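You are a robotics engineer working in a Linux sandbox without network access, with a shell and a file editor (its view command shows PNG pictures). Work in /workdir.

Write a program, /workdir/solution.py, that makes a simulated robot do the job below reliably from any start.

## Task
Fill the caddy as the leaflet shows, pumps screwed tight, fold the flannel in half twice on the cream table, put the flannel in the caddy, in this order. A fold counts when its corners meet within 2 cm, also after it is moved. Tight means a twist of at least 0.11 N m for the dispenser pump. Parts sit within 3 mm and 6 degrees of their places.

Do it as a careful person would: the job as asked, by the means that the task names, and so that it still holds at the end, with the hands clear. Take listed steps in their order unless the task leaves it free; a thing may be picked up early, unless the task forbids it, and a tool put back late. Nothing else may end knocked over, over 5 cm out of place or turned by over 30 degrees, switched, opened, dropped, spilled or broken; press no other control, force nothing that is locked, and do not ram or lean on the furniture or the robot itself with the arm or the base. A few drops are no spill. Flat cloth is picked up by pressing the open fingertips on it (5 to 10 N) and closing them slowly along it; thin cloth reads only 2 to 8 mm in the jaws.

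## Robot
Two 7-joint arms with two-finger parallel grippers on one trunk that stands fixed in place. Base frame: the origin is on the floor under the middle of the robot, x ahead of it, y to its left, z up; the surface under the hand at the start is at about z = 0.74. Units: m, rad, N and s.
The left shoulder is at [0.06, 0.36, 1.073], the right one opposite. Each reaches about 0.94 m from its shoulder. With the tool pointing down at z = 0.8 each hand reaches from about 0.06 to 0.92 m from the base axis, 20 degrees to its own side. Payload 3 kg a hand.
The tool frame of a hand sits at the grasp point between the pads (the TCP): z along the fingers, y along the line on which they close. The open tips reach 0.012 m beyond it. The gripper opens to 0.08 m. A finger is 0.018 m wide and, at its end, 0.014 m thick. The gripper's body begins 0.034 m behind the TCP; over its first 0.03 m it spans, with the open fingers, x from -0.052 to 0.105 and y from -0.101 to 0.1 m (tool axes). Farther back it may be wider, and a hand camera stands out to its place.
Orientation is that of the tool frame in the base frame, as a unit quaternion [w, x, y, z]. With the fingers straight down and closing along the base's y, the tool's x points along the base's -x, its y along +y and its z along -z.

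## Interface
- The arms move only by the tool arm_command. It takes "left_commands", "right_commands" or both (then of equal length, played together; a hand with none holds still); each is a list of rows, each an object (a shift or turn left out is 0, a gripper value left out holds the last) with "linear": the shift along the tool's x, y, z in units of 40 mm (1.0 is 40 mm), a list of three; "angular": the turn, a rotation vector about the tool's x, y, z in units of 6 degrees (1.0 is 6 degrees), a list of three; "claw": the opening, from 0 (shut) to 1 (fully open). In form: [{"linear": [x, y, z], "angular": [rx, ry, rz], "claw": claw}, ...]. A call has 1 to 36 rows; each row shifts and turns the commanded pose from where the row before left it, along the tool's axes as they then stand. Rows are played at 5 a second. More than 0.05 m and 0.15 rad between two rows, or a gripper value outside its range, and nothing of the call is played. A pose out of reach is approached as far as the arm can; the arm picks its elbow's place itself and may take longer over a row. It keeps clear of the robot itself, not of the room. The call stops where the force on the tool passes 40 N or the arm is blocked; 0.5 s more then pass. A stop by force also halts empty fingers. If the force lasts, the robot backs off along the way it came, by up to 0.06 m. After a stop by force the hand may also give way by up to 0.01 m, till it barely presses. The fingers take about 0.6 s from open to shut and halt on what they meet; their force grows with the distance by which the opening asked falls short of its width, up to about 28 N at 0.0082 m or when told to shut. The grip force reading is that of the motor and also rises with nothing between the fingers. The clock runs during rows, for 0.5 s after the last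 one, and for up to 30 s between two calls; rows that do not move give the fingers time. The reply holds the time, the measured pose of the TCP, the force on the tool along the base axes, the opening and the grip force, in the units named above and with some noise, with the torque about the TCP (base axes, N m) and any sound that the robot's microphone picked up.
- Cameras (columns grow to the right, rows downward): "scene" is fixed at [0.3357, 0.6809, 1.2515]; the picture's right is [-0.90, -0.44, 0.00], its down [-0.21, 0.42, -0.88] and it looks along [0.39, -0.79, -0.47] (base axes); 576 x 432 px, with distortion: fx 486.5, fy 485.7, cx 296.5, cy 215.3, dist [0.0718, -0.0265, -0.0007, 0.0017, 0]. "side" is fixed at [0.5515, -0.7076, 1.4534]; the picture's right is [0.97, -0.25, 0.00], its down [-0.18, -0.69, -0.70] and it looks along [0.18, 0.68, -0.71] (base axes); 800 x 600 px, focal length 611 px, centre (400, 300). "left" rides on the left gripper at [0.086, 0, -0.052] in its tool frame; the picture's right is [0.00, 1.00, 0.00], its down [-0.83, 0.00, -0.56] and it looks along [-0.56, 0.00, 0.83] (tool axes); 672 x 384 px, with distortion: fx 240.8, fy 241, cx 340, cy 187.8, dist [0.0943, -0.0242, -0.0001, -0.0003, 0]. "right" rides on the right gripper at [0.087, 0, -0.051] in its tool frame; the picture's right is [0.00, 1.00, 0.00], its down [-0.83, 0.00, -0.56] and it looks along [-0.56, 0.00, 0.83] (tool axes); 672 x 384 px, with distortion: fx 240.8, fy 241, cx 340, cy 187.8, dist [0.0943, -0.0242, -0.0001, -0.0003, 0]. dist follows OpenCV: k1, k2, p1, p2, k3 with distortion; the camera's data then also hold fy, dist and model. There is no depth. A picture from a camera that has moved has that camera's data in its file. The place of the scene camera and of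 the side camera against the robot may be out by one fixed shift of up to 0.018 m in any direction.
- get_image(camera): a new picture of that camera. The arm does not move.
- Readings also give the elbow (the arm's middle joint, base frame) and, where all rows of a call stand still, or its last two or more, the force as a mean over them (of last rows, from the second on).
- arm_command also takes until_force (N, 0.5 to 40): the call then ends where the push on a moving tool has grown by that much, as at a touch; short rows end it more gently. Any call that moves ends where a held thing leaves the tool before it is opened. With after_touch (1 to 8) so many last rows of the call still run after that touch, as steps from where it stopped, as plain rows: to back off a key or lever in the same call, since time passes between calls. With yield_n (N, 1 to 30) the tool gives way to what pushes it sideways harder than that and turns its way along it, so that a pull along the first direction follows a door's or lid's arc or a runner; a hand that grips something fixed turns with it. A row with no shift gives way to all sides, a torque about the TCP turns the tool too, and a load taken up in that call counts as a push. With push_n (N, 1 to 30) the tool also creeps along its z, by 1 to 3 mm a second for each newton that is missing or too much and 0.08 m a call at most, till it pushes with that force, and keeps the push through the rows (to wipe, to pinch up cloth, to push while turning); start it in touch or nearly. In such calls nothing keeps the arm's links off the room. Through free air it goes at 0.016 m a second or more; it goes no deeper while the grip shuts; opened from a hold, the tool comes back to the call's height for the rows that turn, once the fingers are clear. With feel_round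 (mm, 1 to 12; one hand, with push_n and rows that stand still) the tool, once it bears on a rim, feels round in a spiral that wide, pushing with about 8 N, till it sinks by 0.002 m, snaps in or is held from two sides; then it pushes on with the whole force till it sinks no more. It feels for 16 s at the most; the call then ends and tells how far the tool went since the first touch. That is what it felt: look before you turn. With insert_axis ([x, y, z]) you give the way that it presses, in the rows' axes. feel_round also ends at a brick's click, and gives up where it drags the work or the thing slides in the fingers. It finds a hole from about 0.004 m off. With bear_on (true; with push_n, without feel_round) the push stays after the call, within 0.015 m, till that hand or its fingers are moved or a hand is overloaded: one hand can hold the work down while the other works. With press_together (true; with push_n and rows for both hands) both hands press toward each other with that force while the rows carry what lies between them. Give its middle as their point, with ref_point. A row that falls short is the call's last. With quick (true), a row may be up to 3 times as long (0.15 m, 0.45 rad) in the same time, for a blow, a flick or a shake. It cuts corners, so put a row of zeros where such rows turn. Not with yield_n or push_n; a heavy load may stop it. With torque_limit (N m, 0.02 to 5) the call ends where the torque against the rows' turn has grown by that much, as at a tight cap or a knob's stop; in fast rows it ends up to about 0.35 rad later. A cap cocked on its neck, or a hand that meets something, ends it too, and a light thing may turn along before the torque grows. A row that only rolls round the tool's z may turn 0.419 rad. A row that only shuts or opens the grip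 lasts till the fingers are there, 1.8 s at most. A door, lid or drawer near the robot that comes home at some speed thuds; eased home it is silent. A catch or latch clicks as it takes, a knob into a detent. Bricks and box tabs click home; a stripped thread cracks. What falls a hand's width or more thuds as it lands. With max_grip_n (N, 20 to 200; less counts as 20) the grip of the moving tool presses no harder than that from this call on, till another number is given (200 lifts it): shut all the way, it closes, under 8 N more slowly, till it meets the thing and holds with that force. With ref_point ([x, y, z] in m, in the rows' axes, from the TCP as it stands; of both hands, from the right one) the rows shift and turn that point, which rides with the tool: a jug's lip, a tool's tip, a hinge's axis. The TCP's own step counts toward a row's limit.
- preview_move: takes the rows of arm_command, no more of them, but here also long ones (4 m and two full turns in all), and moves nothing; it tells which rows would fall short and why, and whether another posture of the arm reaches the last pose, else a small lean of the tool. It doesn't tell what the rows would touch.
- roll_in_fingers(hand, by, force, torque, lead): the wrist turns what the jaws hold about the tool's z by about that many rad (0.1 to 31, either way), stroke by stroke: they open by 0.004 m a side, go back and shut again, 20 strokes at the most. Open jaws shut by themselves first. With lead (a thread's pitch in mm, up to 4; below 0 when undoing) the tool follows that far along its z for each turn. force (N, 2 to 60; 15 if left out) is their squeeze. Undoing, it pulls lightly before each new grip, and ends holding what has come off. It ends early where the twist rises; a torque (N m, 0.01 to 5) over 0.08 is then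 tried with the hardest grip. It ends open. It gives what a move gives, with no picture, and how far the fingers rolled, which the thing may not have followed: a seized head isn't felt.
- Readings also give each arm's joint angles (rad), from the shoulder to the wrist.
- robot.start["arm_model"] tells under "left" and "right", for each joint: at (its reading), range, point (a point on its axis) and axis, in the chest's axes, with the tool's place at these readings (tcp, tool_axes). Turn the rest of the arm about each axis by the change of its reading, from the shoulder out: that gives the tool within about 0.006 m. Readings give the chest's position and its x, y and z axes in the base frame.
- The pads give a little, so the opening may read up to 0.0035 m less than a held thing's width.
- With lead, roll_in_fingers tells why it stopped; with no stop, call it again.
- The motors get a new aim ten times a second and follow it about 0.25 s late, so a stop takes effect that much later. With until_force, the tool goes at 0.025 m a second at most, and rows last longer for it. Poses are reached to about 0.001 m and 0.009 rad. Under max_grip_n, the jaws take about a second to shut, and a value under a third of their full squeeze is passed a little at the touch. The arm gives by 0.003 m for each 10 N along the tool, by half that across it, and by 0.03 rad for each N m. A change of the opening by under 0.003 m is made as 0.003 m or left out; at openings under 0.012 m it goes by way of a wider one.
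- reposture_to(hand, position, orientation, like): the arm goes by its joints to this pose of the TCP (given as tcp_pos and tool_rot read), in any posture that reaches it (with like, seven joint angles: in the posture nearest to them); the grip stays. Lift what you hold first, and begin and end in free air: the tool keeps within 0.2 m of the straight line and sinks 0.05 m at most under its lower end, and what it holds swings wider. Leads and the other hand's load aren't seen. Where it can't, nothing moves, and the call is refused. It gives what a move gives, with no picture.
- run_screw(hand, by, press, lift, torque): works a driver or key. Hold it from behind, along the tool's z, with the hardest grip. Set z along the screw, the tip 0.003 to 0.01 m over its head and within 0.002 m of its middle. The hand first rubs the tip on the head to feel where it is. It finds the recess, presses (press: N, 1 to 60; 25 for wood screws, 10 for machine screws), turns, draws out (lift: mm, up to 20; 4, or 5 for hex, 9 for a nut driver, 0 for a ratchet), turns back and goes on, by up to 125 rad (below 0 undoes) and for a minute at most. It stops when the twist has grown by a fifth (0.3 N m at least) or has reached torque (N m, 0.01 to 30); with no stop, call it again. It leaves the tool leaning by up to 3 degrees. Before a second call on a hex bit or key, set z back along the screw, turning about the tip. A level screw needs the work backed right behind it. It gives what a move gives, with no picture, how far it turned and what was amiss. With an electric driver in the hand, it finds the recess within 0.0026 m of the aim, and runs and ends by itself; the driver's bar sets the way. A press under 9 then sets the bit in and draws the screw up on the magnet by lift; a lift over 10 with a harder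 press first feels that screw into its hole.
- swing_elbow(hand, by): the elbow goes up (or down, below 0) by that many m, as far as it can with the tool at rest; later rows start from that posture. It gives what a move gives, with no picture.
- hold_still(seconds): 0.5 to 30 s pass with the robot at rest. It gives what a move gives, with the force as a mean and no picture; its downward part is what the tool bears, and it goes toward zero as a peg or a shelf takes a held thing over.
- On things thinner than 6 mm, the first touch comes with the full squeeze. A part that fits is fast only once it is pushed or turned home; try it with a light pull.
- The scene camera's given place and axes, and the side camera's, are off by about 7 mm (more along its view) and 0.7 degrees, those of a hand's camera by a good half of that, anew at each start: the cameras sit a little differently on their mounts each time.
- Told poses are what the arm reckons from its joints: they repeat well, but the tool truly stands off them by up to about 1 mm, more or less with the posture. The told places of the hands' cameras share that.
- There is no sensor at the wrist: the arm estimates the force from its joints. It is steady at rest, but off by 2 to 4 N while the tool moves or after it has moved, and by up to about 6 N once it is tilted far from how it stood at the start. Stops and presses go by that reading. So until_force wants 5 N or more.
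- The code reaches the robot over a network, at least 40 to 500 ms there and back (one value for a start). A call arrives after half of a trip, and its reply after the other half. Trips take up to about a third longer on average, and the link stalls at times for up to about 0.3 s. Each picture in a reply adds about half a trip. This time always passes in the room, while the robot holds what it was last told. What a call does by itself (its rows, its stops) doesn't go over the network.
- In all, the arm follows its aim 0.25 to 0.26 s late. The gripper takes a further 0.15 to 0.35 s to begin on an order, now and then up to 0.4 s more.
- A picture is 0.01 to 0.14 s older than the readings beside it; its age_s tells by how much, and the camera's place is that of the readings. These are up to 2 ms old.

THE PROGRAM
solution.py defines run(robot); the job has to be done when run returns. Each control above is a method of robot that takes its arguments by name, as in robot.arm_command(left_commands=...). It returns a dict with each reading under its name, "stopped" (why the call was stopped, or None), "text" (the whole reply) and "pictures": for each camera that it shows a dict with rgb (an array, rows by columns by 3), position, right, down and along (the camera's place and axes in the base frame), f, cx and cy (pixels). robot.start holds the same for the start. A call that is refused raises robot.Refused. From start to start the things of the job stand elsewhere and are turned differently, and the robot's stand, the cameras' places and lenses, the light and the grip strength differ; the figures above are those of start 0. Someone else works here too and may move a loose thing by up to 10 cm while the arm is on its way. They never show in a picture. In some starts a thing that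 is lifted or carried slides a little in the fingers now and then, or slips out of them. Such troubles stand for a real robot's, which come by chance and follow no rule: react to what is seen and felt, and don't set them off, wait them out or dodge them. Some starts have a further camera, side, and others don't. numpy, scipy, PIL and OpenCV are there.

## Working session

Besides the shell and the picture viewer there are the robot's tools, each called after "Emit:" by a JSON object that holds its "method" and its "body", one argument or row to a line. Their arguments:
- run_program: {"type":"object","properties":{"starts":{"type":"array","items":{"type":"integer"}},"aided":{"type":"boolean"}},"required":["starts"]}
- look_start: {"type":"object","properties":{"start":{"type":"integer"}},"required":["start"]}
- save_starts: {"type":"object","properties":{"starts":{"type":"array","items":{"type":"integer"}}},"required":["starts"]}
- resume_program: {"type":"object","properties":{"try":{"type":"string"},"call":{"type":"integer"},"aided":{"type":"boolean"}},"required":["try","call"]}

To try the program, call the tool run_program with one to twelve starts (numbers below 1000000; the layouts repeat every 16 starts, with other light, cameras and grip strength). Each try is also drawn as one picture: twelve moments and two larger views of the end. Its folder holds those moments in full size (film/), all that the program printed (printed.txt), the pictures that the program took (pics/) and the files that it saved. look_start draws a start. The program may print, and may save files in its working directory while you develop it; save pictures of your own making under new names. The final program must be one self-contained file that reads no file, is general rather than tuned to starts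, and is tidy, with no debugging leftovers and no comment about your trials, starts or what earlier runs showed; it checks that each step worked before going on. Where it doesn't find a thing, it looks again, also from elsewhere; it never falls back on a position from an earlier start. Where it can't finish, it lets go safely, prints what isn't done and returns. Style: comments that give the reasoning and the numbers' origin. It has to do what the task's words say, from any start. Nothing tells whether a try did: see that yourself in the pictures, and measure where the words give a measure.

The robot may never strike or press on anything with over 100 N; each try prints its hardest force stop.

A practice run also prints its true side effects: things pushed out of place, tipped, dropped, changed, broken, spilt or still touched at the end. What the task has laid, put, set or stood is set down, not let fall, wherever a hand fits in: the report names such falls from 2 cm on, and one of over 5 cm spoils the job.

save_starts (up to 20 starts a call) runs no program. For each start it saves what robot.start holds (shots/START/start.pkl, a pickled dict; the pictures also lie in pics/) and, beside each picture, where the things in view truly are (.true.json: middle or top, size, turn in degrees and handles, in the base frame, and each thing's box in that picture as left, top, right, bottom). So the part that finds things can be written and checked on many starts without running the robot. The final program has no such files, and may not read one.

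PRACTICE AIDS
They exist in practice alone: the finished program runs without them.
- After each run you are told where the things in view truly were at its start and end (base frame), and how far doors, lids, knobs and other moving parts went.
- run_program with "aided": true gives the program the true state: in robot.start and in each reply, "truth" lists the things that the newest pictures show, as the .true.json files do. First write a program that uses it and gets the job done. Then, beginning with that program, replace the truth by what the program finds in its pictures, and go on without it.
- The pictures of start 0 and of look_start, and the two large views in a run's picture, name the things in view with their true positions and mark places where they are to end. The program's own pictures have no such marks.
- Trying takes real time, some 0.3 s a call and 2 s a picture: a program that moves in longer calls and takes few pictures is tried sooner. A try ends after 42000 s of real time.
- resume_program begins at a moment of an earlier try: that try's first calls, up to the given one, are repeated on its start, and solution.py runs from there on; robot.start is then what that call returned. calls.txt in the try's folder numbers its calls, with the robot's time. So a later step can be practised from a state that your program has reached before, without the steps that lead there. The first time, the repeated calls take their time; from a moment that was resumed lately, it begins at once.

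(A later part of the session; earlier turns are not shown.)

```bash
cd /workdir && cat src/00_head.py src/10_geometry.py src/20_things.py src/30_pictures.py
```

```text
"""Fill the basin caddy as its leaflet shows, fold the flannel twice and lay it in the tray."""
import itertools
import math

import cv2
import numpy as np
from scipy.optimize import least_squares
from scipy.spatial.transform import Rotation


class Trouble(Exception):
    """A step can't be completed."""


# ---------------------------------------------------------------------------------------------
# Geometry. Lengths are in m; headings, yaws and leans are in degrees.
# ---------------------------------------------------------------------------------------------
TABLE = 0.74
UP = np.array([0.0, 0.0, 1.0])


def unit(v):
    return np.asarray(v, float) / np.linalg.norm(v)


def heading(v):
    return math.degrees(math.atan2(v[1], v[0]))


def towards(angle):
    return np.array([math.cos(math.radians(angle)), math.sin(math.radians(angle))])


def wrap(angle, period=360.0):
    return (angle + period / 2) % period - period / 2


def at(xy, z):
    return np.array([xy[0], xy[1], z])


def dist(a, b):
    return float(np.linalg.norm(np.subtract(a, b)))


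def rotation(vector):
    return Rotation.from_rotvec(vector).as_matrix()


def rotvec(matrix):
    return Rotation.from_matrix(matrix).as_rotvec()


def yawed(angle):
    (c, s) = towards(angle)
    return np.array([[c, -s, 0.0], [s, c, 0.0], [0.0, 0.0, 1.0]])


def tipped(lean, toward):
    """The turn that swings a thing's lower end by `lean` toward the heading `toward`."""
    return rotation(at(towards(toward - 90), 0.0) * math.radians(lean))


def tool(yaw=0.0, lean=0.0, toward=None):
    """Fingers down, the hand's camera looking along `yaw`; then the fingers lean `toward`."""
    return tipped(lean, yaw if toward is None else toward) @ yawed(yaw) @ np.diag([-1.0, 1.0, -1.0])


def box_corners(low, high):
    return np.array(list(itertools.product(*zip(low, high))), float)


class Pose:
    """A place and an orientation."""

    def __init__(self, p, R):
        self.p, self.R = np.array(p, float), np.array(R, float)

    @classmethod
    def standing(cls, x, y, yaw, z=TABLE):
        return cls([x, y, z], yawed(yaw))

    def __matmul__(self, other):
        return Pose(self.points(other.p), self.R @ other.R)

    def points(self, local):
        return np.asarray(local, float) @ self.R.T + self.p

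    def local(self, points):
        return (np.asarray(points, float) - self.p) @ self.R

    def inverse(self):
        return Pose(-self.p @ self.R, self.R.T)

    def shifted(self, by):
        return Pose(self.p + by, self.R)

    def raised_to(self, z):
        return Pose(at(self.p, z), self.R)

    def nudged(self, step):
        """Shifted by step[:3] and turned by step[3:] (rad), both along its own axes."""
        return self @ Pose(step[:3], rotation(step[3:]))

    def between(self, other, share):
        return Pose(self.p + (other.p - self.p) * share,
                    self.R @ rotation(rotvec(self.R.T @ other.R) * share))

    def angle_to(self, other):
        return math.degrees(np.linalg.norm(rotvec(self.R.T @ other.R)))

    @property
    def xy(self):
        return self.p[:2]

    @property
    def yaw(self):
        return heading(self.R[:, 0])


# ---------------------------------------------------------------------------------------------
# The things, as measured. Each has its origin in the middle of its underside, z up.
# ---------------------------------------------------------------------------------------------
RED, GREEN, GREY, ANY_CHANGE = np.eye(3)[0], np.eye(3)[1], np.ones(3) / 3, np.zeros(3)
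# Wood has 0.55 as much blue as red in light and in shade, so this mix is zero all over it.
NOT_WOOD = np.array([-0.55, 0.0, 1.0])


def rectangle(length, width, x=0.0, y=0.0):
    return np.array([[1, -1], [1, 1], [-1, 1], [-1, -1]]) * [length / 2, width / 2] + [x, y]


def circle(diameter):
    return np.array([towards(a) for a in range(0, 360, 18)]) * diameter / 2 * 1.008


class Prism:
    """An upright convex piece. In the colour channel `dark_in` it is darker than what is round it."""

    def __init__(self, polygon, bottom, top, dark_in=None, rounding=0.0):
        self.dark_in, self.rounding = dark_in, rounding
        self.corners = np.array([at(p, z) for z in (bottom, top) for p in polygon])
        count = len(polygon)
        sides = [at(unit([d[1], -d[0]]), 0.0) for d in np.roll(polygon, -1, axis=0) - polygon]
        self.edges = []
        for k, side in enumerate(sides):
            after = (k + 1) % count
            inward = -rounding * (side + sides[k - 1]), -rounding * (side + sides[after])
            low = [at(polygon[i], bottom + rounding) + d for i, d in zip((k, after), inward)]
            high = [at(polygon[i], top - rounding) + d for i, d in zip((k, after), inward)]
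            self.edges += [(*low, side, -UP), (*high, side, UP), (low[0], high[0], side, sides[k - 1])]

    def contour(self, eye):
        """Its edges that stand against the background as seen from `eye`: (from, to, outward, channel)."""
        found = []
        for a, b, one, other in self.edges if self.dark_in is not None else ():
            sight = eye - (a + b) / 2
            if (one @ sight > 0) != (other @ sight > 0):
                out = unit(np.cross(b - a, sight))
                out *= np.sign(out @ (one + other))
                found.append((a + out * self.rounding, b + out * self.rounding, out, self.dark_in))
        return found


class Body:
    """A thing made of prisms, the first being the main one, and of openings in that one's top."""

    def __init__(self, name, colour, prisms, openings=(), symmetry=360.0):
        self.name, self.colour, self.prisms = name, colour, prisms
        self.openings, self.symmetry = openings, symmetry
        self.corners = np.vstack([prism.corners for prism in prisms])
        self.size = np.ptp(prisms[0].corners, axis=0)
        self.middle = prisms[0].corners.mean(0)

    def rims(self):
        """The edges of the openings: going outward from the top face, it gets darker."""
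        for polygon in self.openings:
            for a, b in zip(polygon, np.roll(polygon, -1, axis=0)):
                yield (at(a, self.size[2]), at(b, self.size[2]),
                       at(unit([a[1] - b[1], b[0] - a[0]]), 0.0), -GREY)


POCKET_X, POCKET_Y = -0.0966, 0.0677
TRAY_X, TRAY_SIZE = 0.031, (0.186, 0.184)
FLOOR, RIM = 0.006, 0.030
CADDY = Body('caddy', 'wood', [Prism(rectangle(0.26, 0.196), 0.0, RIM, NOT_WOOD)], symmetry=360.0, openings=[
    rectangle(*TRAY_SIZE, TRAY_X), rectangle(0.0485, 0.0262, POCKET_X),
    rectangle(0.0485, 0.0485, POCKET_X, POCKET_Y), rectangle(0.0485, 0.0485, POCKET_X, -POCKET_Y)])
SOAP = Body('soap', 'purple', [Prism(rectangle(0.046, 0.024), 0.0, 0.062, GREEN, 0.004)], symmetry=180.0)
NECK_TOP = 0.098
BOTTLE_SHAPE = [Prism(rectangle(0.046, 0.046), 0.0, 0.084, RED, 0.002), Prism(circle(0.024), 0.084, NECK_TOP)]
LOTION = Body('hand lotion', 'blue', BOTTLE_SHAPE, symmetry=90.0)
WASH = Body('hand wash', 'green', BOTTLE_SHAPE, symmetry=90.0)
HOLDER = Body('pump holder', 'wood', [Prism(rectangle(0.11, 0.06), 0.0, 0.075, NOT_WOOD)], symmetry=180.0)
HOLDER_HOLES = (-0.03, 0.03)
# A pump's origin is the underside of its collar; the spout points along -y. Its prisms are the
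# chrome collar, the head, the spout, the stem and the dip tube.
PUMP = Body('pump', 'black', [
    Prism(circle(0.032), 0.0, 0.019, ANY_CHANGE), Prism(circle(0.020), 0.031, 0.043, GREY, 0.0005),
    Prism(rectangle(0.0065, 0.03, 0.0, -0.015), 0.033, 0.0405, GREY, 0.002),
    Prism(circle(0.008), 0.019, 0.031, GREY), Prism(circle(0.006), -0.062, 0.0, ANY_CHANGE)])


# ---------------------------------------------------------------------------------------------
# Pictures
# ---------------------------------------------------------------------------------------------
# Colours are judged against the cream table in the same picture, which takes out exposure and
# colour cast: (log red/green, log blue/green) gives a hue (from, to) and a least strength.
HUES = {'wood': (-85, -25, 0.18), 'pink': (-12, 44, 0.11), 'purple': (36, 88, 0.16),
        'blue': (94, 150, 0.15), 'green': (165, 245, 0.09)}
# Where things may be: the table top inside its wooden rim (x from, x to, y from, y to).
TOP = (0.578, 1.25, -0.648, 0.608)


def blobs(mask, least):
    """The connected parts of a mask with at least so many pixels, largest first."""
    _, labels, stats, _ = cv2.connectedComponentsWithStats(mask.astype(np.uint8), connectivity=4)
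    order = 1 + np.argsort(-stats[1:, cv2.CC_STAT_AREA])
    return [labels == k for k in order if stats[k, cv2.CC_STAT_AREA] >= least]


def grown(mask, pixels):
    size = 2 * abs(pixels) + 1
    disc = cv2.getStructuringElement(cv2.MORPH_ELLIPSE, (size, size))
    return (cv2.dilate if pixels > 0 else cv2.erode)(mask.astype(np.uint8), disc) > 0


def sample(image, uv):
    uv = np.clip(uv, -10.0, 2000.0).astype(np.float32)
    flat = uv.reshape(-1, 1, 2) if uv.ndim == 2 else uv
    values = cv2.remap(image, flat[..., 0], flat[..., 1], cv2.INTER_LINEAR)
    return values.reshape(uv.shape[:-1] + image.shape[2:])


class Shot:
    """A hand camera's picture. `mount` is that camera's offset from its told place (see nudged)."""

    def __init__(self, picture, hand, opening, mount):
        self.rgb = np.asarray(picture['rgb'])[..., :3].astype(np.float32)
        self.size = self.rgb.shape[:2]
        axes = np.array([picture['right'], picture['down'], picture['along']], float).T
        self.told = Pose(picture['position'], Rotation.from_matrix(axes).as_matrix())
        self.focal = np.array([picture['f'], picture.get('fy', picture['f'])], float)
        self.centre = np.array([picture['cx'], picture['cy']], float)
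        self.dist = np.array(picture.get('dist', np.zeros(5)), float)
        self.hand, self.opening = hand, opening
        self.remount(mount)
        self.fingers = self.finger_mask()
        self.judge_colours()

    def remount(self, mount):
        self.camera = self.told.nudged(np.asarray(mount, float))

    def project(self, points, camera=None):
        c = (camera or self.camera).local(points)
        # Points far outside the view are kept outside: the lens's polynomial would fold them back.
        depth = np.maximum(c[..., 2], 0.4 * np.hypot(c[..., 0], c[..., 1]) + 1e-6)
        x, y = c[..., 0] / depth, c[..., 1] / depth
        k1, k2, p1, p2, k3 = self.dist
        r2 = np.minimum(x * x + y * y, 3.0)
        g = 1 + r2 * (k1 + r2 * (k2 + r2 * k3))
        return np.stack([x * g + 2 * p1 * x * y + p2 * (r2 + 2 * x * x),
                         y * g + p1 * (r2 + 2 * y * y) + 2 * p2 * x * y], -1) * self.focal + self.centre

    def on_level(self, uv, z):
        """Where the sight lines through these pixels meet the height z."""
        matrix = np.array([[self.focal[0], 0, self.centre[0]], [0, self.focal[1], self.centre[1]], [0, 0, 1]])
        flat = cv2.undistortPoints(np.asarray(uv, float).reshape(-1, 1, 2), matrix, self.dist)[:, 0]
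        rays = np.c_[flat, np.ones(len(flat))] @ self.camera.R.T
        along = (z - self.camera.p[2]) / np.minimum(rays[:, 2], -1e-3)
        return (self.camera.p + rays * along[:, None]).reshape(np.shape(uv)[:-1] + (3,))

    def inside(self, uv, margin=2):
        return ((uv >= margin) & (uv < np.array(self.size[::-1]) - 1 - margin)).all(-1)

    def outline(self, points):
        """The mask of the convex body with these corners."""
        points = np.asarray(points, float)
        if len(points) <= 8:
            # Midpoints too, since the lens bends long edges.
            points = ((points[:, None] + points[None]) / 2).reshape(-1, 3)
        mask = np.zeros(self.size, np.uint8)
        hull = cv2.convexHull(np.round(self.project(points) * 16).astype(np.int32))
        cv2.fillConvexPoly(mask, hull, 1, shift=4)
        return mask > 0

    def finger_mask(self):
        """Pads and the links behind them, which splay outward."""
        mask = np.zeros(self.size, bool)
        for side in (-1, 1):
            y = self.opening / 2
            pad = box_corners([-0.009, y + 0.001, -0.012], [0.009, y + 0.015, 0.012])
            link = np.vstack([box_corners([-0.009, y + 0.005, -0.012], [0.009, y + 0.016, 0.008]),
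                              box_corners([-0.012, y + 0.006, -0.045], [0.014, y + 0.03, -0.03])])
            for part in (pad, link):
                mask |= self.outline(self.hand.points(part * [1, side, 1]))
        return grown(mask, 3)

    def judge_colours(self):
        xs, ys = np.meshgrid(np.arange(0.59, 1.0, 0.006), np.arange(TOP[2], TOP[3], 0.006))
        uv = self.project(np.stack([xs, ys, 0 * xs + TABLE], -1).reshape(-1, 3))
        uv = uv[self.inside(uv)].astype(int)
        uv = uv[~self.fingers[uv[:, 1], uv[:, 0]]]
        seen = self.rgb[uv[:, 1], uv[:, 0]] if len(uv) > 50 else self.rgb.reshape(-1, 3)
        # The table is the brightest large thing in blue light; wood, flannel and bottles are darker.
        low, high = np.percentile(seen[:, 2], [65, 95])
        cream = np.median(seen[(seen[:, 2] >= low) & (seen[:, 2] <= high)], axis=0)
        self.tone = self.rgb / cream
        logs = np.log((cv2.GaussianBlur(self.rgb, (0, 0), 0.8) + 4) / (cream + 4))
        red, blue = logs[..., 0] - logs[..., 1], logs[..., 2] - logs[..., 1]
        self.light, self.strength = logs[..., 1], np.hypot(red, blue)
        self.hue = np.degrees(np.arctan2(blue, red))

    def mask(self, colour):
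        if colour == 'black':
            found = (self.light < -1.25) & (self.strength < 0.28)
        elif colour == 'cream':
            found = (self.light > -0.3) & (self.strength < 0.08)
        else:
            start, end, least = HUES[colour]
            found = ((self.hue - start) % 360 < end - start) & (self.strength > least)
        return found & ~self.fingers

    def table_mask(self, margin=0.0):
        """The pixels that look at the table top, or at most `margin` past its edge."""
        rows, columns = np.mgrid[0:self.size[0]:4, 0:self.size[1]:4]
        ground = self.on_level(np.stack([columns + 1.5, rows + 1.5], -1), TABLE)
        within = ((ground[..., :2] + margin > TOP[::2]) & (ground[..., :2] - margin < TOP[1::2])).all(-1)
        return cv2.resize(within.astype(np.uint8), self.size[::-1], interpolation=cv2.INTER_NEAREST) > 0

    def from_above(self, image, low, high, z, cell):
        """The picture redrawn as a map of the level z: rows run along x, columns along y."""
        xs, ys = np.meshgrid(np.arange(low[0], high[0], cell), np.arange(low[1], high[1], cell), indexing='ij')
        return sample(image.astype(np.float32), self.project(np.stack([xs, ys, 0 * xs + z], -1)))
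```

```bash
cd /workdir && cat src/40_fitting.py src/45_outline.py
```

```text
# ---------------------------------------------------------------------------------------------
# Fitting the things' shapes to pictures
# ---------------------------------------------------------------------------------------------
ON_TABLE = (0, 1, 5)      # the ways a thing can move on the table: along x and y, about z
IN_JAWS = (0, 1, 2, 4)    # between the pads: a shift, and a turn about the line of closing
ANY_WAY = tuple(range(6))


def body_mask(shot, body, pose):
    return np.any([shot.outline(pose.points(prism.corners)) for prism in body.prisms], axis=0)


def edge_points(shot, body, pose, hidden):
    """Points along the body's visible edges, about 5 px apart: place, picture normal, channel."""
    eye = pose.local(shot.camera.p)
    outlines = [grown(shot.outline(pose.points(prism.corners)), 1) for prism in body.prisms]
    groups = [(prism.contour(eye), [m for m in outlines if m is not own])
              for prism, own in zip(body.prisms, outlines)] + [(body.rims(), [])]
    places, normals, channels = [np.zeros((0, 3))], [np.zeros((0, 2))], [np.zeros((0, 3))]
    for edges, covers in groups:
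        covered = np.any(covers + [hidden], axis=0)
        for a, b, out, channel in edges:
            ends = shot.project(pose.points([a, b]))
            count = int(np.clip(dist(*ends) / 5, 1, 25))
            local = a + (b - a) * ((np.arange(count)[:, None] + 1.0) / (count + 1))
            uv = shot.project(pose.points(local))
            along = shot.project(pose.points(local + unit(b - a) * 1e-4)) - uv
            normal = along[:, ::-1] * [1, -1] / (np.linalg.norm(along, axis=1, keepdims=True) + 1e-12)
            normal *= np.sign(((shot.project(pose.points(local + out * 1e-4)) - uv) * normal).sum(1))[:, None]
            keep = shot.inside(uv, 4)
            keep[keep] = ~covered[uv[keep, 1].astype(int), uv[keep, 0].astype(int)]
            places.append(local[keep])
            normals.append(normal[keep])
            channels.append(np.tile(channel, (keep.sum(), 1)))
    return np.vstack(places), np.vstack(normals), np.vstack(channels)


def edge_offsets(shot, uv, normals, channels, reach):
    """How far along its normal each point's channel rises most steeply (px), and whether it does."""
    steps = np.arange(-reach - 1.5, reach + 1.6, 0.5)
    line = uv[:, None] + normals[:, None] * steps[None, :, None]
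    beside = normals[:, None, ::-1] * [1, -1]
    values = sum(sample(shot.tone, line + beside * k) for k in (-2, -1, 0, 1, 2)) / 5
    slopes, steps = (values[:, 4:] - values[:, :-4]) / 2, steps[2:-2]
    slope = np.where(channels.any(1)[:, None], (slopes * channels[:, None]).sum(-1), np.abs(slopes).mean(-1))
    # Of two like edges the nearer is the likelier.
    best = 1 + np.argmax((slope * np.exp(-0.5 * (steps / reach) ** 2))[:, 1:-1], axis=1)
    before, peak, after = (slope[np.arange(len(uv)), best + k] for k in (-1, 0, 1))
    bend = np.minimum(before - 2 * peak + after, -1e-6)
    return steps[best] + 0.5 * np.clip((before - after) / (2 * bend), -1, 1), peak > 0.015


def align(body, pose, shots, hidden=None, frame=None, ways=ON_TABLE, mount=None, reaches=(9, 5, 3, 2.5)):
    """Move the body, in the given ways of `frame`, till its edges lie on those in the pictures.

    With `mount` (an array, changed in place) the camera's offset is found along with it.
    Returns the pose and the share of its visible edge points that lie within 1.3 px of an edge.
    """
    hidden = hidden or [np.zeros(shot.size, bool) for shot in shots]
    share = 0.0
    for reach in reaches:
        pivot = frame or Pose(pose.points(body.middle), np.eye(3))
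        marks, expected = [], 0
        for shot, mask in zip(shots, hidden):
            local, normals, channels = edge_points(shot, body, pose, mask | shot.fingers)
            if len(local):
                uv = shot.project(pose.points(local))
                offsets, sure = edge_offsets(shot, uv, normals, channels, reach)
                marks.append((shot, local[sure], normals[sure], (uv + normals * offsets[:, None])[sure]))
                expected += len(local)
        if sum(len(mark[1]) for mark in marks) < 10:
            return pose, 0.0

        def moved(x):
            step = np.zeros(6)
            step[list(ways)] = x[:len(ways)]
            return pivot.nudged(step) @ pivot.inverse() @ pose

        def misses(x):
            placed = moved(x)
            found = [((shot.project(placed.points(local), None if mount is None else shot.told.nudged(x[-6:]))
                       - target) * normals).sum(1) for shot, local, normals, target in marks]
            # Weak springs keep what the pictures leave open where it is: 1 px for 20 mm or 0.2 rad,
            # and for the mount's stated error of about 5 mm and 0.01 rad.
            springs = [x[:len(ways)] / np.where(np.array(ways) < 3, 0.02, 0.2)]
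            if mount is not None:
                springs.append(x[-6:] / np.repeat([0.005, 0.01], 3))
            return np.concatenate(found + springs)

        start = np.zeros(len(ways)) if mount is None else np.r_[np.zeros(len(ways)), mount]
        result = least_squares(misses, start, loss='cauchy', f_scale=reach / 4, x_scale=1e-3, max_nfev=30)
        pose = moved(result.x)
        if mount is not None:
            mount[:] = result.x[-6:]
            for shot in shots:
                shot.remount(mount)
        share = float((np.abs(result.fun[:-len(start)]) < 1.3).sum() / expected)
    return pose, share


def spot_caddy(shot, hidden):
    """The caddy is the one wooden rectangle of its size; its pockets tell the ends apart."""
    cell, low, high = 0.004, (TOP[0] - 0.05, TOP[2] - 0.05), (1.12, 0.35)
    wood = shot.from_above(shot.mask('wood') * 1.0 - shot.mask('cream'), low, high, TABLE + RIM, cell)
    grid = np.stack(np.meshgrid(*[np.arange(-48, 49) * cell] * 2, indexing='ij'), -1)
    best = (-np.inf,)
    for yaw in range(-180, 0, 3):
        beyond = (np.abs(grid @ yawed(yaw)[:2, :2]) - CADDY.size[:2] / 2).max(-1)
        score = cv2.filter2D(wood, -1, (beyond < 0) - 1.5 * ((beyond > 0) & (beyond < 0.02)),
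                             borderType=cv2.BORDER_CONSTANT)
        best = max(best, (float(score.max()), yaw, *np.unravel_index(score.argmax(), score.shape)))
    x, y = np.add(low, np.multiply(best[2:], cell))
    return max((align(CADDY, Pose.standing(x, y, best[1] + turn), [shot], [hidden]) for turn in (0, 180)),
               key=lambda fit: fit[1])


def resting(body, attitude, xy, level):
    """The body in that attitude, its middle over xy and its lowest corner on the level."""
    lowest = (body.corners @ attitude.T)[:, 2].min()
    return Pose(at(xy - (attitude @ body.middle)[:2], level - lowest), attitude)


def hull_of(points):
    return cv2.convexHull(np.asarray(points, np.float32))


def overlap(one, other):
    """The area that two convex outlines share, as a share of what they cover together."""
    common = cv2.intersectConvexConvex(one, other)[0]
    return common / max(cv2.contourArea(one) + cv2.contourArea(other) - common, 1.0)


def centre_of(outline):
    moments = cv2.moments(outline)
    return np.array([moments['m10'], moments['m01']]) / max(moments['m00'], 1e-6)


def guesses(shot, body, blob, attitudes, level):
    """For each attitude, the pose whose outline covers a blob of the body's colour best."""
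    seen = hull_of(np.argwhere(blob)[:, ::-1])
    found = []
    for attitude in attitudes:
        height = resting(body, attitude, np.zeros(2), level).points(body.middle)[2]
        aim = shot.on_level(centre_of(seen), height)[:2]
        options = []
        for yaw in np.arange(0.0, body.symmetry if attitude[2, 2] > 0.9 else 360.0, 10.0):
            pose = resting(body, yawed(yaw) @ attitude, aim, level)
            drawn = centre_of(hull_of(shot.project(pose.points(body.corners))))
            pose = pose.shifted(at(aim - shot.on_level(drawn, height)[:2], 0.0))
            options.append((overlap(seen, hull_of(shot.project(pose.points(body.corners)))), pose))
        found.append(max(options, key=lambda option: option[0]))
    return [pose for cover, pose in found if cover > 0.35]


def agreement(body, pose, shots, hidden):
    """How much of the body's outline shows its colour, less what shows bare table: -1 to 1."""
    right = total = 0
    for shot, mask in zip(shots, hidden):
        within = grown(shot.outline(pose.points(body.prisms[0].corners)), -1) & ~mask & ~shot.fingers
        right += int((within & shot.mask(body.colour)).sum()) - int((within & shot.mask('cream')).sum())
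        total += int(within.sum())
    return right / max(total, 50)


# ---------------------------------------------------------------------------------------------
# The flannel's outline
# ---------------------------------------------------------------------------------------------
SIDE, LAYER = 0.277, 0.006      # the flannel's side and thickness, as measured
PITCH = 0.002                   # the spacing of an outline's points


class Outline:
    """The flannel's border on the table: points running anticlockwise, and which were really seen."""

    def __init__(self, shot, height=LAYER):
        found = blobs(grown(grown(shot.mask('pink'), 1), -1) & shot.table_mask(0.08), 400)
        if not found:
            raise Trouble('the flannel is not in view')
        uv = max(cv2.findContours(found[0].astype(np.uint8), cv2.RETR_EXTERNAL, cv2.CHAIN_APPROX_NONE)[0], key=len)[:, 0]
        seen = shot.inside(uv) & ~grown(shot.fingers, 3)[uv[:, 1], uv[:, 0]]
        uv = sum(np.roll(uv, k, axis=0) for k in range(-2, 3)) / 5
        low, high = (shot.on_level(uv, z)[:, :2] for z in (TABLE, TABLE + height))
        if cv2.contourArea(low.astype(np.float32), oriented=True) < 0:
            low, high, seen = low[::-1], high[::-1], seen[::-1]
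        # Of a side that faces the camera the foot is seen against the table, else the upper edge.
        along = np.roll(low, -4, axis=0) - np.roll(low, 4, axis=0)
        facing = (along[:, ::-1] * [1, -1] * (shot.camera.xy - low)).sum(1) > 0
        points = np.where(facing[:, None], low, high)
        way = np.r_[0, np.cumsum(np.linalg.norm(np.diff(points, axis=0), axis=1))]
        picks = np.searchsorted(way, np.arange(0, way[-1], PITCH))
        self.points, self.seen = points[picks], seen[picks]
        moments = cv2.moments(self.points.astype(np.float32) * 1000)
        self.area = moments['m00'] / 1e6
        self.middle = np.array([moments['m10'], moments['m01']]) / max(moments['m00'], 1e-6) / 1000

    def stretch(self, start, first, last):
        """The points from `first` to `last` m along the border from the point with index `start`."""
        return self.points[(start + np.arange(round(first / PITCH), round(last / PITCH) + 1)) % len(self.points)]

    def farthest(self, angle):
        """The index of the point that lies farthest toward this heading."""
        return int(np.argmax(np.where(self.seen, self.points @ towards(angle), -np.inf)))

    def tips(self):
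        """The border's points (index, angle, heading inward) where it bends by 55 degrees or more."""
        arms = [np.roll(self.points, k, axis=0) - self.points for k in (-15, 15)]
        ahead, behind = (np.degrees(np.arctan2(arm[:, 1], arm[:, 0])) for arm in arms)
        angles = np.where(self.seen, (behind - ahead) % 360, 360.0)
        sharpest = angles == np.min([np.roll(angles, k) for k in range(-15, 16)], axis=0)
        return [(k, angles[k], ahead[k] + angles[k] / 2) for k in np.flatnonzero(sharpest & (angles < 125))]

    def corner(self, angle, reach=0.05):
        """The corner toward this heading, where the lines of its two hems cross, and how far the
        border is from being such a square corner (m)."""
        start = self.farthest(angle)
        lines, fault = [], 0.0
        for run in (self.stretch(start, -reach, -0.008), self.stretch(start, 0.008, reach)):
            normal = np.linalg.svd(run - run.mean(0))[2][1]
            lines.append((normal, normal @ run.mean(0)))
            fault = max(fault, np.abs((run - run.mean(0)) @ normal).max())
        skew = abs(lines[0][0] @ lines[1][0])
        if skew > 0.6:
            return self.points[start], reach
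        crossing = np.linalg.solve(*map(np.array, zip(*lines)))
        fault = max(fault, dist(crossing, self.points[start]) - 0.002, skew * reach / 2)
        return (crossing if fault < 0.006 else self.points[start]), fault

    def bow(self, first, last):
        """How far the border between two of its points strays from the straight line."""
        run = self.stretch(first, 0.0, (last - first) % len(self.points) * PITCH)
        return float(np.abs((run - run[0]) @ towards(heading(run[-1] - run[0]) + 90)).max())

    def spans(self, angle):
        """The least and the greatest place of the border along a heading."""
        along = self.points[self.seen] @ towards(angle)
        return along.min(), along.max()


def folded_length(shot, toward_crease, inward):
    """From a hand that holds a flap: the lower corner on its side, and how far the crease is from it.

    The lower hem's foot is seen on the table. The fold's cross-section stands in the upright plane
    through that line, so sight lines are cut with the plane, whatever height the crease has.
    """
    outline = Outline(shot, 0.0)
    u, v = towards(toward_crease), towards(inward)
    points = outline.points[outline.seen]
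    corner = points[np.argmin(points @ (u + 3 * v))]
    along, across = (points - corner) @ u, (points - corner) @ v
    foot = (along > 0.02) & (along < 0.1) & (np.abs(across) < 0.025)
    if foot.sum() < 20:
        raise Trouble('the lower hem is not in view')
    slope, offset = np.polyfit(along[foot], across[foot], 1)
    u, v = unit(u + slope * v), unit(v - slope * u)
    eye = shot.camera.xy
    share = ((corner - eye) @ v + offset) / np.maximum((points - eye) @ v, 1e-3)
    cut = eye + (points - eye) * share[:, None]
    rise = (shot.camera.p[2] - TABLE) * (1 - share)
    near, far = (cut @ u)[np.abs(rise) < 0.008].min(), (cut @ u)[np.abs(rise - 0.015) < 0.02].max()
    return u * near + v * (corner @ v + offset), far - near
```

```bash
cd /workdir && cat src/50_motion.py dev/spy.py
```

```text
# ---------------------------------------------------------------------------------------------
# Moving the arms
# ---------------------------------------------------------------------------------------------
WIDE = 0.08                          # the gripper's full opening
TIP = 0.012                          # how far the fingertips reach beyond the TCP
ROW_SHIFT, ROW_TURN = 0.048, 8.0     # just under a row's limits of 0.05 m and 0.15 rad
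EYE, EYE_AXIS = np.array([0.086, 0.0, -0.052]), unit([-0.56, 0.0, 0.83])
EYE_TILT = 34.0                      # the angle between the camera's axis and the fingers


def viewpoint(target, yaw, tilt, distance, roll=0.0):
    """The hand's pose that has its camera look at the target along `yaw`, `tilt` off the vertical."""
    R = tool(yaw, tilt - EYE_TILT)
    sight = R @ EYE_AXIS
    R = rotation(sight * math.radians(roll)) @ R
    return Pose(target - distance * sight - R @ EYE, R)


class Hand:
    """One arm with its gripper and camera, as last read."""

    def __init__(self, arms, name):
        self.arms, self.name = arms, name
        start = arms.robot.start
        self.shoulder = np.add(start['chest position'], start['arm_model'][name]['point'][1])
        self.mount = np.zeros(6)
        self.read(start)

    def read(self, reply):
        w, x, y, z = reply[self.name + '_tool_rot']
        self.pose = Pose(reply[self.name + '_tcp_pos'], Rotation.from_quat([x, y, z, w]).as_matrix())
        self.aim = self.pose
        self.width = reply[self.name + '_grip_width']
        self.force = np.array(reply[self.name + '_contact_force'])

    def outward(self, p):
        return heading(np.subtract(p[:2], self.shoulder[:2]))

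    def stretch(self, pose):
        """From shoulder to wrist. By arm_model the wrist is 0.207 behind the TCP and 0.088 aside."""
        z = pose.R[:, 2]
        arm = pose.p - 0.207 * z - self.shoulder
        return math.hypot(arm @ z, np.linalg.norm(arm - (arm @ z) * z) - 0.088)

    def twist(self, pose):
        """The hand's yaw against the arm, which is what the last joint has to give."""
        z = pose.R[:, 2]
        upright = rotation(np.cross(z, -UP) / np.sinc(math.acos(np.clip(-z[2], -1, 1)) / math.pi)) @ pose.R
        return wrap(heading(-upright[:, 0]) - self.outward(pose.p))

    def reaches(self, pose):
        # The elbow's stop leaves 0.70 m to the wrist. The last joint gives 119 degrees toward the
        # arm's own side and 209 the other way.
        inward = self.twist(pose) * -np.sign(self.shoulder[1])
        return self.stretch(pose) < 0.697 and -108 < inward < 150

    def leaning(self, p, yaw, toward=None, least=0.0):
        """The pose at p with the least lean that is within the arm's reach."""
        toward = self.outward(p) if toward is None else toward
        for lean in np.arange(least, 60.0, 2.0):
            pose = Pose(p, tool(yaw, lean, toward))
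            if self.stretch(pose) < 0.695:
                break
        return pose

    def move(self, *poses, **options):
        return self.arms.move({self: poses}, **options)

    def grip(self, opening):
        self.arms.grip([self], opening)

    def look(self):
        picture = self.arms.robot.get_image(camera=self.name)['pictures'][self.name]
        return Shot(picture, self.pose, self.width, self.mount)


class Arms:
    """Turns poses into rows of arm_command and keeps the readings."""

    def __init__(self, robot):
        self.robot, self.stopped = robot, None
        self.left, self.right = self.hands = Hand(self, 'left'), Hand(self, 'right')

    def call(self, control, **arguments):
        reply = getattr(self.robot, control)(**arguments)
        self.stopped = reply.get('stopped')
        for hand in self.hands:
            hand.read(reply)
        return reply

    def play(self, paths, openings, pressing=False, **options):
        """Play one pose and one opening (or None) a row for each hand. Tells whether they arrived.

        Rows count from the commanded pose. In free air that is the measured one; a hand that
        is `pressing` stands off it by what the arm gives, so its aim is remembered.
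        """
        for first in range(0, len(openings), 36):
            commands = {}
            for hand, path in paths.items():
                rows, before = [], hand.aim
                for pose, opening in zip(path[first:first + 36], openings[first:first + 36]):
                    row = {'linear': (before.local(pose.p) / 0.04).tolist(),
                           'angular': (rotvec(before.R.T @ pose.R) / math.radians(6)).tolist()}
                    rows.append(row if opening is None else {**row, 'claw': float(np.clip(opening / WIDE, 0, 1))})
                    before = pose
                commands[hand.name + '_commands'] = rows
            ends = {hand: path[:first + 36][-1] for hand, path in paths.items()}
            self.call('arm_command', **commands, **options)
            if self.stopped or any(dist(hand.pose.p, end.p) > 0.009 or hand.pose.angle_to(end) > 5
                                   for hand, end in ends.items()):
                return False
            for hand, end in ends.items():
                hand.aim = end if pressing else hand.pose
        return True

    def move(self, routes, speed=0.24, opening=None, settle=0, **options):
        """Go straight from pose to pose, all hands in step."""
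        paths = {hand: [hand.aim] for hand in routes}
        for stage in zip(*routes.values()):
            legs = [(hand, path[-1], pose) for (hand, path), pose in zip(paths.items(), stage)]
            count = math.ceil(max(max(dist(a.p, b.p) / min(speed / 5, ROW_SHIFT), a.angle_to(b) / ROW_TURN, 1e-6)
                                  for _, a, b in legs))
            for hand, a, b in legs:
                paths[hand] += [a.between(b, k / count) for k in range(1, count + 1)]
        paths = {hand: path[1:] + path[-1:] * settle for hand, path in paths.items()}
        return self.play(paths, [opening] * len(next(iter(paths.values()))), **options)

    def grip(self, hands, opening):
        aims = [hand.aim for hand in hands]
        self.play({hand: [hand.aim] for hand in hands}, [opening])
        if not self.stopped:
            for hand, aim in zip(hands, aims):
                hand.aim = aim
# ---- dev harness: logs calls, saves pictures, keeps truth
import pickle, time, traceback
_log=open('log.txt','w')
np.set_printoptions(precision=4,suppress=True,linewidth=200)
def log(*a): print(*a,file=_log,flush=True)
class Spy:
    def __init__(s,robot):
        s.r=robot; s.start=robot.start; s.Refused=robot.Refused; s.last=dict(robot.start); s.truth=robot.start.get('truth'); s.n=0; s.tag=None; s.k=0; s.calls=open('rows.txt','w')
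    def __getattr__(s,name):
        f=getattr(s.r,name)
        def g(**kw):
            s.k+=1
            try: rep=f(**kw)
            except s.Refused as e: log('REFUSED',name,str(e)[:200]); raise
            s.last.update({k:v for k,v in rep.items() if k!='pictures'})
            if rep.get('truth'): s.truth=rep['truth']
            if name=='get_image':
                cam=kw['camera']; d=dict(rep['pictures'][cam]); d['readings']={k:v for k,v in s.last.items() if k not in('text','arm_model')}; d['cam']=cam
                d['rgb']=np.asarray(d['rgb']).astype(np.uint8); s.n+=1
                tag=s.tag or '%03d'%s.n; s.tag=None
                pickle.dump(d,open(f'shot_{tag}.pkl','wb')); log(f'#{s.k} shot',tag,cam)
            elif name!='preview_move':
                l=s.last; ex=[x for x in rep['text'].split('\n') if x and not x.startswith(('left_','right_','chest','time','truth','stops so far')) and 'joints allow' not in x]
                hs=[h for h in('left','right') if h+'_commands' in kw or kw.get('hand')==h]
                print(f"#{s.k} t={l['time']:.1f} {name[:4]}",*[f"{h[0]}{len(kw.get(h+'_commands',[]))} p={l[h+'_tcp_pos']} F={l[h+'_contact_force']} w={l[h+'_grip_width']} g={l[h+'_gripper_force']} j={l[h+'_joint angles']}" for h in hs],' '.join(ex)[:300],file=s.calls,flush=True)
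                if ex: log(f"#{s.k} t={l['time']:.1f}",' '.join(ex)[:170])
            return rep
        return g
    def things(s):
        t=s.truth or []
        return t['things'] if isinstance(t,dict) and 'things' in t else t
    def thing(s,name): return [t for t in s.things() if t['name']==name and 'centre' in t]
    def cloth(s,tag=''):
        t=s.thing('flannel')
        if t:
            if tag: log(tag,'cloth',t[0]['own_corners'],'open',t[0]['lies_open'],'top',t[0]['top_z'],f"#{s.k} t={s.last['time']}")
            return np.array(t[0]['own_corners'])
def start_number():
    import os
    try: return int(os.getcwd().split('start')[-1].split('_')[0])
    except ValueError: return 0
```

```bash
cd /workdir && cat dev/e8.py dev/fake.py
```

```text
BATCH=9
STARTS=[0,4,5,16,20,21,32,36,37,48,52,53]
YC=0.135
def look(h,tag): S.tag=tag; return h.look()
def park(h): return Pose([0.5,-0.3,1.03],tool(30)) if h.name=='right' else Pose([0.5,0.36,1.03],tool(0))
def overview(A,tag,y=YC,height=LAYER):
    L,R=A.hands
    A.move({L:[L.pose.raised_to(max(L.pose.p[2],0.87)),Pose([0.66,y,1.02],tool(0))],R:[R.pose.raised_to(max(R.pose.p[2],0.9)),park(R)]},opening=WIDE,settle=1)
    o=Outline(look(L,tag),height); S.cloth(tag); return o
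def calibrate(A):
    L,R=A.hands
    A.move({L:[park(L)],R:[viewpoint(np.array([0.75,-0.28,0.74]),0,15,0.38)]},settle=1); shots=[look(R,'s0')]
    c,q=spot_caddy(shots[0],np.zeros(shots[0].size,bool))
    for y in (70,0,-70): R.move(viewpoint(at(c.xy,0.755),y,30,0.28),settle=1); shots.append(R.look())
    c,q=align(CADDY,c,shots,mount=R.mount,reaches=(12,8,5,3,2.5,2.5)); log('cal',c.p,c.yaw,q,R.mount)
    R.move(Pose([0.45,-0.5,1.05],tool(0))); shots=[]
    for r in (45,0,-45): L.move(viewpoint(at(c.xy,0.755),-50,50,0.44,r),settle=1); shots.append(L.look())
    _,q=align(CADDY,c,shots,ways=(),mount=L.mount,reaches=(9,6,4,2.5,2.5)); log('cal',q,L.mount)
    pickle.dump({'left':L.mount,'right':R.mount},open('mounts.pkl','wb')); return c
def jaw(xy,z,inward,side,lean=0): return Pose(at(xy,z),tool(inward-90*side,lean,inward))
def edge_pinch(A,spots,op,anchor,layers,gap=0.003,lean_end=None,under=None):
    lean=math.degrees(math.asin(0.0045*layers/op)); paths={}; n=max(4,round(op/0.007)); le=lean if lean_end is None else lean_end
    for h,(p,a,side) in spots.items():
        u=towards(a); c=p+u*(op/2-gap)
        z0=TABLE+TIP*math.cos(math.radians(lean))+(op/2+0.004)*math.sin(math.radians(lean))-0.001
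        paths[h]=(jaw(c,z0,a,side,lean),jaw(c+u*anchor*(op-0.005*layers)/2,TABLE+TIP+(0.002*layers if under is None else under),a,side,le))
    A.move({h:[d.shifted([0,0,0.05]),d.shifted([0,0,0.012])] for h,(d,e) in paths.items()},opening=op,settle=1)
    A.move({h:[p[0]] for h,p in paths.items()},speed=0.04,settle=1,pressing=True); f=[float(h.force[2]) for h in spots]
    ok=A.play({h:[d.between(e,k/n).shifted([0,0,0.0003*(k%2)]) for k in range(1,n+1)] for h,(d,e) in paths.items()},[op*(1-k/n) for k in range(1,n+1)],pressing=True)
    if not ok: A.grip(list(spots),0)
    else: A.play({h:[h.aim]*2 for h in spots},[None]*2,pressing=True)
    f2=[float(h.force[2]) for h in spots]; w=[h.width for h in spots]; grips={h:h.aim for h in spots}
    A.move({h:[h.aim.shifted([0,0,0.025])] for h in spots},speed=0.08)
    log('pinch',op,anchor,'F',f,f2,'w',w,[h.width for h in spots])
    return all(h.width>0.0015 for h in spots)
def release(A,inward,op,anchor=1,n=4):
    A.play({h:[h.aim.shifted(at(-towards(a)*anchor*op/2*k/n,0.0003*k)) for k in list(range(1,n+1))+[n,n]] for h,a in inward.items()},[0.006+op*k/n for k in range(1,n+1)]+[None]*2)
def bring(A,o):
    L=A.left; k,ang,inw=min(o.tips(),key=lambda t:t[1]); tip=o.points[k]; g=tip+towards(inw)*0.023; yaw=heading(o.middle-tip)+T['byaw']; log('tip',tip,ang,inw,yaw)
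    d=Pose(at(g,0.7535),tool(yaw))
    L.move(d.raised_to(0.83),d.raised_to(0.768),opening=0.04,settle=1)
    L.move(d,speed=0.04,settle=1,pressing=True)
    if not A.play({L:[d.shifted([0,0,0.0003*(i%2)]) for i in range(8)]},[0.04*(1-i/6) for i in range(1,7)]+[None]*2,pressing=True): L.grip(0)
    log('bring w',L.width)
    L.move(*[Pose([x,y,0.765],tool(a)) for x,y,a in((tip[0]-0.022,tip[1]-0.005,-30),(0.645,0.33,30),(0.645,YC+0.09,80),(0.66,YC-0.11,100))],speed=0.15)
    L.grip(0.06)
def hem(o):
    best=None
    for (i,ai,_),(j,aj,_) in itertools.permutations(o.tips(),2):
        l,r=o.points[i],o.points[j]; a=wrap(heading(l-r)-90)
        if 0.225<dist(l,r)<0.295 and abs(a)<40 and (o.middle-l)@towards(a)>0:
            s=o.bow(i,j)+abs(dist(l,r)-SIDE)*0.3
            if best is None or s<best[0]: best=(s,l,r)
    log('hem',best); return best
def take(A,l,r,tag,clean):
    L,R=A.hands
    for attempt in range(3):
        a=heading(l-r)-90; v=unit(l-r); ins=0.022
        A.move({L:[jaw(l-v*ins+towards(a)*0.02,0.84,a,1)],R:[jaw(r+v*ins+towards(a)*0.02,0.84,a,-1)]},opening=0.05,settle=1)
        (l,fl),(r,fr)=[Outline(look(h,tag+'h'+h.name[0])).corner(a+s*135) for h,s in((L,1),(R,-1))]; c=S.cloth(tag); log('corners',l,r,fl,fr)
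        a=heading(l-r)-90; v=unit(l-r); ins=float(np.clip((dist(l,r)-0.222)/2,0.008,T['inset']))
        if edge_pinch(A,{L:(l-v*ins,a,1),R:(r+v*ins,a,-1)},T['op'] if attempt==0 else 0.05,T['anchor'] if attempt==0 else 0,1,gap=0.003 if attempt==0 else -0.003):
            look(L,tag+'pl'); look(R,tag+'pr'); return dist(l,r)/2-ins,ins
        A.move({h:[h.pose.raised_to(0.772)] for h in A.hands},speed=0.1); release(A,{h:a for h in A.hands},0.04); A.move({h:[h.pose.raised_to(0.84)] for h in A.hands})
    raise Trouble('no pinch')
def pair(A,x,z,half,lean=0,y=YC,a=0):
    out={}
    for h,s in((A.left,1),(A.right,-1)):
        p=at(np.array([x,y])+towards(a+90)*s*half,z); q=Pose(p,tool(a-90*s,lean,a))
        out[h]=q if h.stretch(q)<0.695 else h.leaning(p,a-90*s,least=lean)
    return out
def go2(A,*stages,**kw): return A.move({h:[s[h] for s in stages] for h in A.hands},**kw)
def spread(A,l,r,tag):
    half,ins=take(A,l,r,tag,False); half=max(half+0.003,0.111)
    go2(A,{h:h.pose.raised_to(0.88) for h in A.hands},pair(A,0.62,1.04,half),speed=0.15)
    if T['wipe']: go2(A,pair(A,0.52,1.04,half),pair(A,0.52,0.97,half),speed=0.15,settle=2); S.cloth('hang'); go2(A,pair(A,0.62,0.93,half),pair(A,0.80,0.80,half,25),pair(A,0.84,0.785,half,30),speed=0.13)
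    else: go2(A,pair(A,0.57,1.035,half),speed=0.1,settle=3); S.cloth('hang'); go2(A,pair(A,0.60,0.99,half),pair(A,0.80,0.80,half,25),pair(A,0.84,0.785,half,30),speed=0.13)
    S.cloth('laid'); A.grip(A.hands,0.05)
def fold1(A,l,r):
    L,R=A.hands; half,ins=take(A,l,r,'b',True); half+=T['taut']; x0=0.615
    go2(A,{h:h.pose.raised_to(0.86) for h in A.hands},pair(A,0.68,0.97,half),pair(A,x0-0.012,1.035,half),speed=0.15,settle=3); S.cloth('hang2')
    go2(A,pair(A,x0,0.995,half),pair(A,x0+0.165,0.84,half,20),pair(A,x0+0.10,0.80,half),speed=0.12,settle=1)
    z=T['z1']; off=0.031+(z-0.768)
    for tag,zz,more in(('half',z+0.003,0.018),('near',z,0.0),('placed',None,None)):
        m=[folded_length(look(h,tag+h.name[0]),0,-90*s) for h,s in((L,1),(R,-1))]; S.cloth(tag); log('meas',m,'tcp',L.pose.p,R.pose.p)
        if zz is None: break
        (l,_),(r,_)=m; a=heading(l-r)-90; c=(l+r)/2+towards(a)*(off+more)-towards(a+90)*T['shift']
        go2(A,pair(A,c[0],zz,half,0,c[1],a),speed=0.07,settle=1)
    release(A,{h:a for h in A.hands},0.045); S.cloth('opened')
def fold2(A,o):
    L=A.left; d=T['d2']; l,r=o.points[o.farthest(135)],o.points[o.farthest(-135)]; a=heading(r-l); u=towards(a+90); v=-towards(a)
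    L.move(jaw(l+u*d-v*0.02,0.85,a,-1),opening=0.05,settle=1); o=Outline(look(L,'chl'),0.012); l=o.points[o.farthest(a+180+45)]
    near=o.points[np.abs((o.points-l)@u-d)<0.012]; p=l+u*d+v*((near-l)@v).max(); log('end',l,p)
    edge_pinch(A,{L:(p,a,-1)},T['op2'],T['anchor2'],2); look(L,'cpl'); S.cloth('lift2')
    z=T['z2']; e=r+u*d+v*T['off2']; mid=(l+r)/2+u*d
    L.move(jaw(mid+v*0.045,0.835,a,-1),jaw(mid-v*0.005,0.84,a,-1),jaw(e+v*0.022,z+0.012,a,-1),speed=0.1,settle=1)
    c,n=folded_length(look(L,'arc2'),a+180,a+90); S.cloth('arc2'); log('meas',c,n,L.pose.p)
    L.move(jaw(c+u*d+v*T['off2'],z,a,-1),speed=0.06,settle=1)
    c,n=folded_length(look(L,'placed2'),a+180,a+90); S.cloth('placed2'); log('meas',c,n,L.pose.p)
    release(A,{L:a+180},0.055,0.7); S.cloth('opened2'); look(L,'opened2')
    L.move(L.pose.shifted(at(-v*0.02,0.05)),speed=0.08)
def carry(A,o,cad):
    L,R=A.hands; (c,_,yaw)=cv2.minAreaRect(o.points.astype(np.float32)*1000); c=np.array(c)/1000; yaw=wrap(yaw,90); mode=T['mode']; op=T['op3']
    a={'right':yaw+90,'near':yaw,'crease':yaw-90,'corner':yaw+135}[mode]; side={'right':1,'near':-1,'crease':-1,'corner':1}[mode]
    A.move({L:[park(L)],R:[Pose(at(c-[0.03,0.03],0.9),tool(a-90*side))]},opening=WIDE,settle=1); look(R,'dhr')
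    u=towards(a); w=towards(yaw if mode!='near' else yaw+90)
    if mode=='corner':
        k=o.points[o.farthest(yaw-135)]; dd=towards(yaw+45); g=k+dd*T['d3']; op=2*T['d3']+0.03; p0=Pose(at(g,0.751),tool(yaw+45))
        R.move(p0.raised_to(0.80),p0.raised_to(0.77),opening=op,settle=1); R.move(p0,speed=0.04,pressing=True); n=8
        A.play({R:[p0.shifted([0,0,0.001*k]) for k in range(1,n+1)]},[op*(1-k/n) for k in range(1,n+1)],pressing=True); R.grip(0); log('corner',R.width,R.force)
        R.move(R.aim.shifted([0,0,0.025]),speed=0.08); u=dd; back=(c-g)@u; lat=0; aim=cad.yaw+135
    else:
        lat=T['d3']; near=o.points[np.abs((o.points-c)@w+lat)<0.015]; p=c-w*lat+u*((near-c)@u).min()
        edge_pinch(A,{R:(p,a,side)},op,T['anchor3'],4,gap=0.005,lean_end=T['le3']); back=(c-R.pose.xy)@u; aim=cad.yaw+90+90*side
    look(R,'dpr'); S.cloth('lift3'); g=R.pose.xy.copy(); y0=a-90*side; turn=aim-heading(u); rel=yawed(turn)[:2,:2]@(g-c)
    tray=cad.points([TRAY_X,0,0])[:2]; end=tray+rel; e=towards(aim); y1=y0+turn; log('lay',back,turn,end)
    R.move(Pose(at(g+u*0.04,0.84),tool(y0)),Pose(at(g+u*0.06,0.99),tool(y0)),speed=0.1); S.cloth('hang3'); look(R,'hang3')
    reach=0.06 if mode!='corner' else 0.085
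    R.move(R.leaning(at(tray+e*(reach+0.02),0.99),y1),R.leaning(at(tray+e*(reach+0.02),0.92 if mode!='corner' else 0.96),y1),speed=0.15,settle=3); S.cloth('carried')
    R.move(R.leaning(at(tray+e*reach,0.875 if mode!='corner' else 0.92),y1),Pose(at(end,T['z3']+0.008),tool(y1,T['ll3'],aim)),Pose(at(end,T['z3']),tool(y1,T['ll3'],aim)),speed=0.07,settle=1); S.cloth('laid3'); look(R,'laid3')
    release(A,{R:aim},0.06 if mode!='corner' else 0.05,0.7 if mode!='corner' else 0); S.cloth('opened3')
    R.move(R.pose.shifted(at(-e*0.015,0.06)),speed=0.08); R.move(Pose(at(tray-[0.04,0],0.95),tool(0)),opening=WIDE,settle=1); look(R,'end'); return S.cloth('end')
def gaps(c): return np.round(sorted(np.linalg.norm((c[i]-c[j])[:2])*1000 for i in range(4) for j in range(i))).astype(int).tolist()
def run(robot):
    global S,T
    S=Spy(robot); A=Arms(S); t0=time.time(); k=STARTS.index(start_number())
    T=dict(byaw=[0,12][(k//4)%2],wipe=k%2,op=[0.04,0.045,0.05][(k+k//3)%3],anchor=[0,0.5][(k//2)%2],inset=0.025,taut=[0,0.003][k//6],z1=[0.768,0.775][(k//3)%2],shift=0.004,
           d2=[0.03,0.045,0.06][k%3],op2=[0.038,0.046][k%2],anchor2=[0.5,1][(k//2)%2],z2=[0.778,0.785][k//6],off2=[0.042,0.05,0.058][(k//2)%3],
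           mode=['right','near','crease','corner'][k%4],op3=[0.06,0.075,0.06][k//4],d3=[0,0,0.03][k//4] if k%4<3 else [0.012,0.02,0.03][k//4],anchor3=1,le3=[None,20,20][k//4],z3=0.79,ll3=[0,15,15][k//4])
    log(k,T)
    try:
        cad=calibrate(A)
        bring(A,overview(A,'heap',0.27,0.015)); o=overview(A,'brought')
        for n in range(3):
            _,l,r=hem(o); spread(A,l,r,f'a{n}'); o=overview(A,f'spread{n}')
            (l,fl),(r,fr)=o.corner(135),o.corner(-135); log('near',l,r,fl,fr,dist(l,r),o.area)
            if max(fl,fr)<0.005 and dist(l,r)>0.265: break
        print(n,end=' ')
        fold1(A,l,r); o=overview(A,'fold1',YC,0.012); print(gaps(S.cloth())[:2],end=' ')
        fold2(A,o); o=overview(A,'fold2',0.07,0.026); print(gaps(S.cloth())[-1],end=' ')
        c=carry(A,o,cad); print(gaps(c)[-1],end=' ')
    except Exception as e:
        log(traceback.format_exc()); print('EXC',str(e)[:80])
    print(round(time.time()-t0),S.last['time'])
# dry run of solution.py against a kinematic stub; pictures are replayed by tag from earlier runs
import sys,pickle,json,os,numpy as np
from scipy.spatial.transform import Rotation as Ro
k=int(sys.argv[1]) if len(sys.argv)>1 else 0
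os.makedirs(f'/tmp/fake_start{k}',exist_ok=True); os.chdir(f'/tmp/fake_start{k}')
MAP={'s0':'007_start0/shot_s0','heap':'007_start0/shot_heap','brought':'008_start8/shot_brought','a0hl':'008_start8/shot_ahl','a0hr':'008_start8/shot_ahr','spread0':'008_start8/shot_spread','dhr':'008_start8/shot_dhr'}
class F:
    class Refused(Exception): pass
    def __init__(s):
        s.start=pickle.load(open(f'/workdir/shots/{k%16}/start.pkl','rb')); t=json.load(open(f'/workdir/shots/{k%16}/pics/000_scene.true.json')); s.start['truth']=t
        s.s={a:b for a,b in s.start.items() if a!='pictures'}; s.s['text']=''
    def arm_command(s,**kw):
        for h in('left','right'):
            rows=kw.get(h+'_commands')
            if not rows: continue
            assert len(rows)<=36
            q=s.s[h+'_tool_rot']; R=Ro.from_quat(list(q[1:])+[q[0]]).as_matrix(); p=np.array(s.s[h+'_tcp_pos'])
            for r in rows:
                l=np.array(r.get('linear',[0,0,0]))*.04; a=np.radians(np.array(r.get('angular',[0,0,0]))*6); assert np.linalg.norm(l)<=.05 and np.linalg.norm(a)<=.15
                p=p+R@l; R=R@Ro.from_rotvec(a).as_matrix()
                if 'claw' in r: s.s[h+'_grip_width']=max(r['claw']*.08,.004)
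                hand=[x for x in g['S'].A.hands if x.name==h][0] if hasattr(g['S'].__dict__.get('A'),'hands') else None
            q=Ro.from_matrix(R).as_quat(); s.s[h+'_tool_rot']=[q[3],*q[:3]]; s.s[h+'_tcp_pos']=p.round(4).tolist(); n=len(rows)
            sh=np.array([0.06,0.36 if h=='left' else -0.36,1.073]); z=R[:,2]; arm=p-0.207*z-sh; st=np.hypot(arm@z,np.linalg.norm(arm-(arm@z)*z)-0.088)
            if st>0.70: print('FAR',h,p.round(3),round(st,3))
        s.s['time']+=n*.2+.8
        return dict(s.s)
    def get_image(s,camera):
        tag=g['S'].tag; f='/workdir/runs/'+MAP.get(tag,f'{os.environ.get("SRC","008_start8")}/shot_{tag}')+'.pkl'
        return {'pictures':{camera:pickle.load(open(f,'rb')) if os.path.exists(f) else s.start['pictures'][camera]},'text':''}
g={}; exec(compile(open('/workdir/solution.py').read(),'solution.py','exec'),g)
g['Shot'].finger_mask=lambda s:np.zeros(s.size,bool)
g['run'](F())
```

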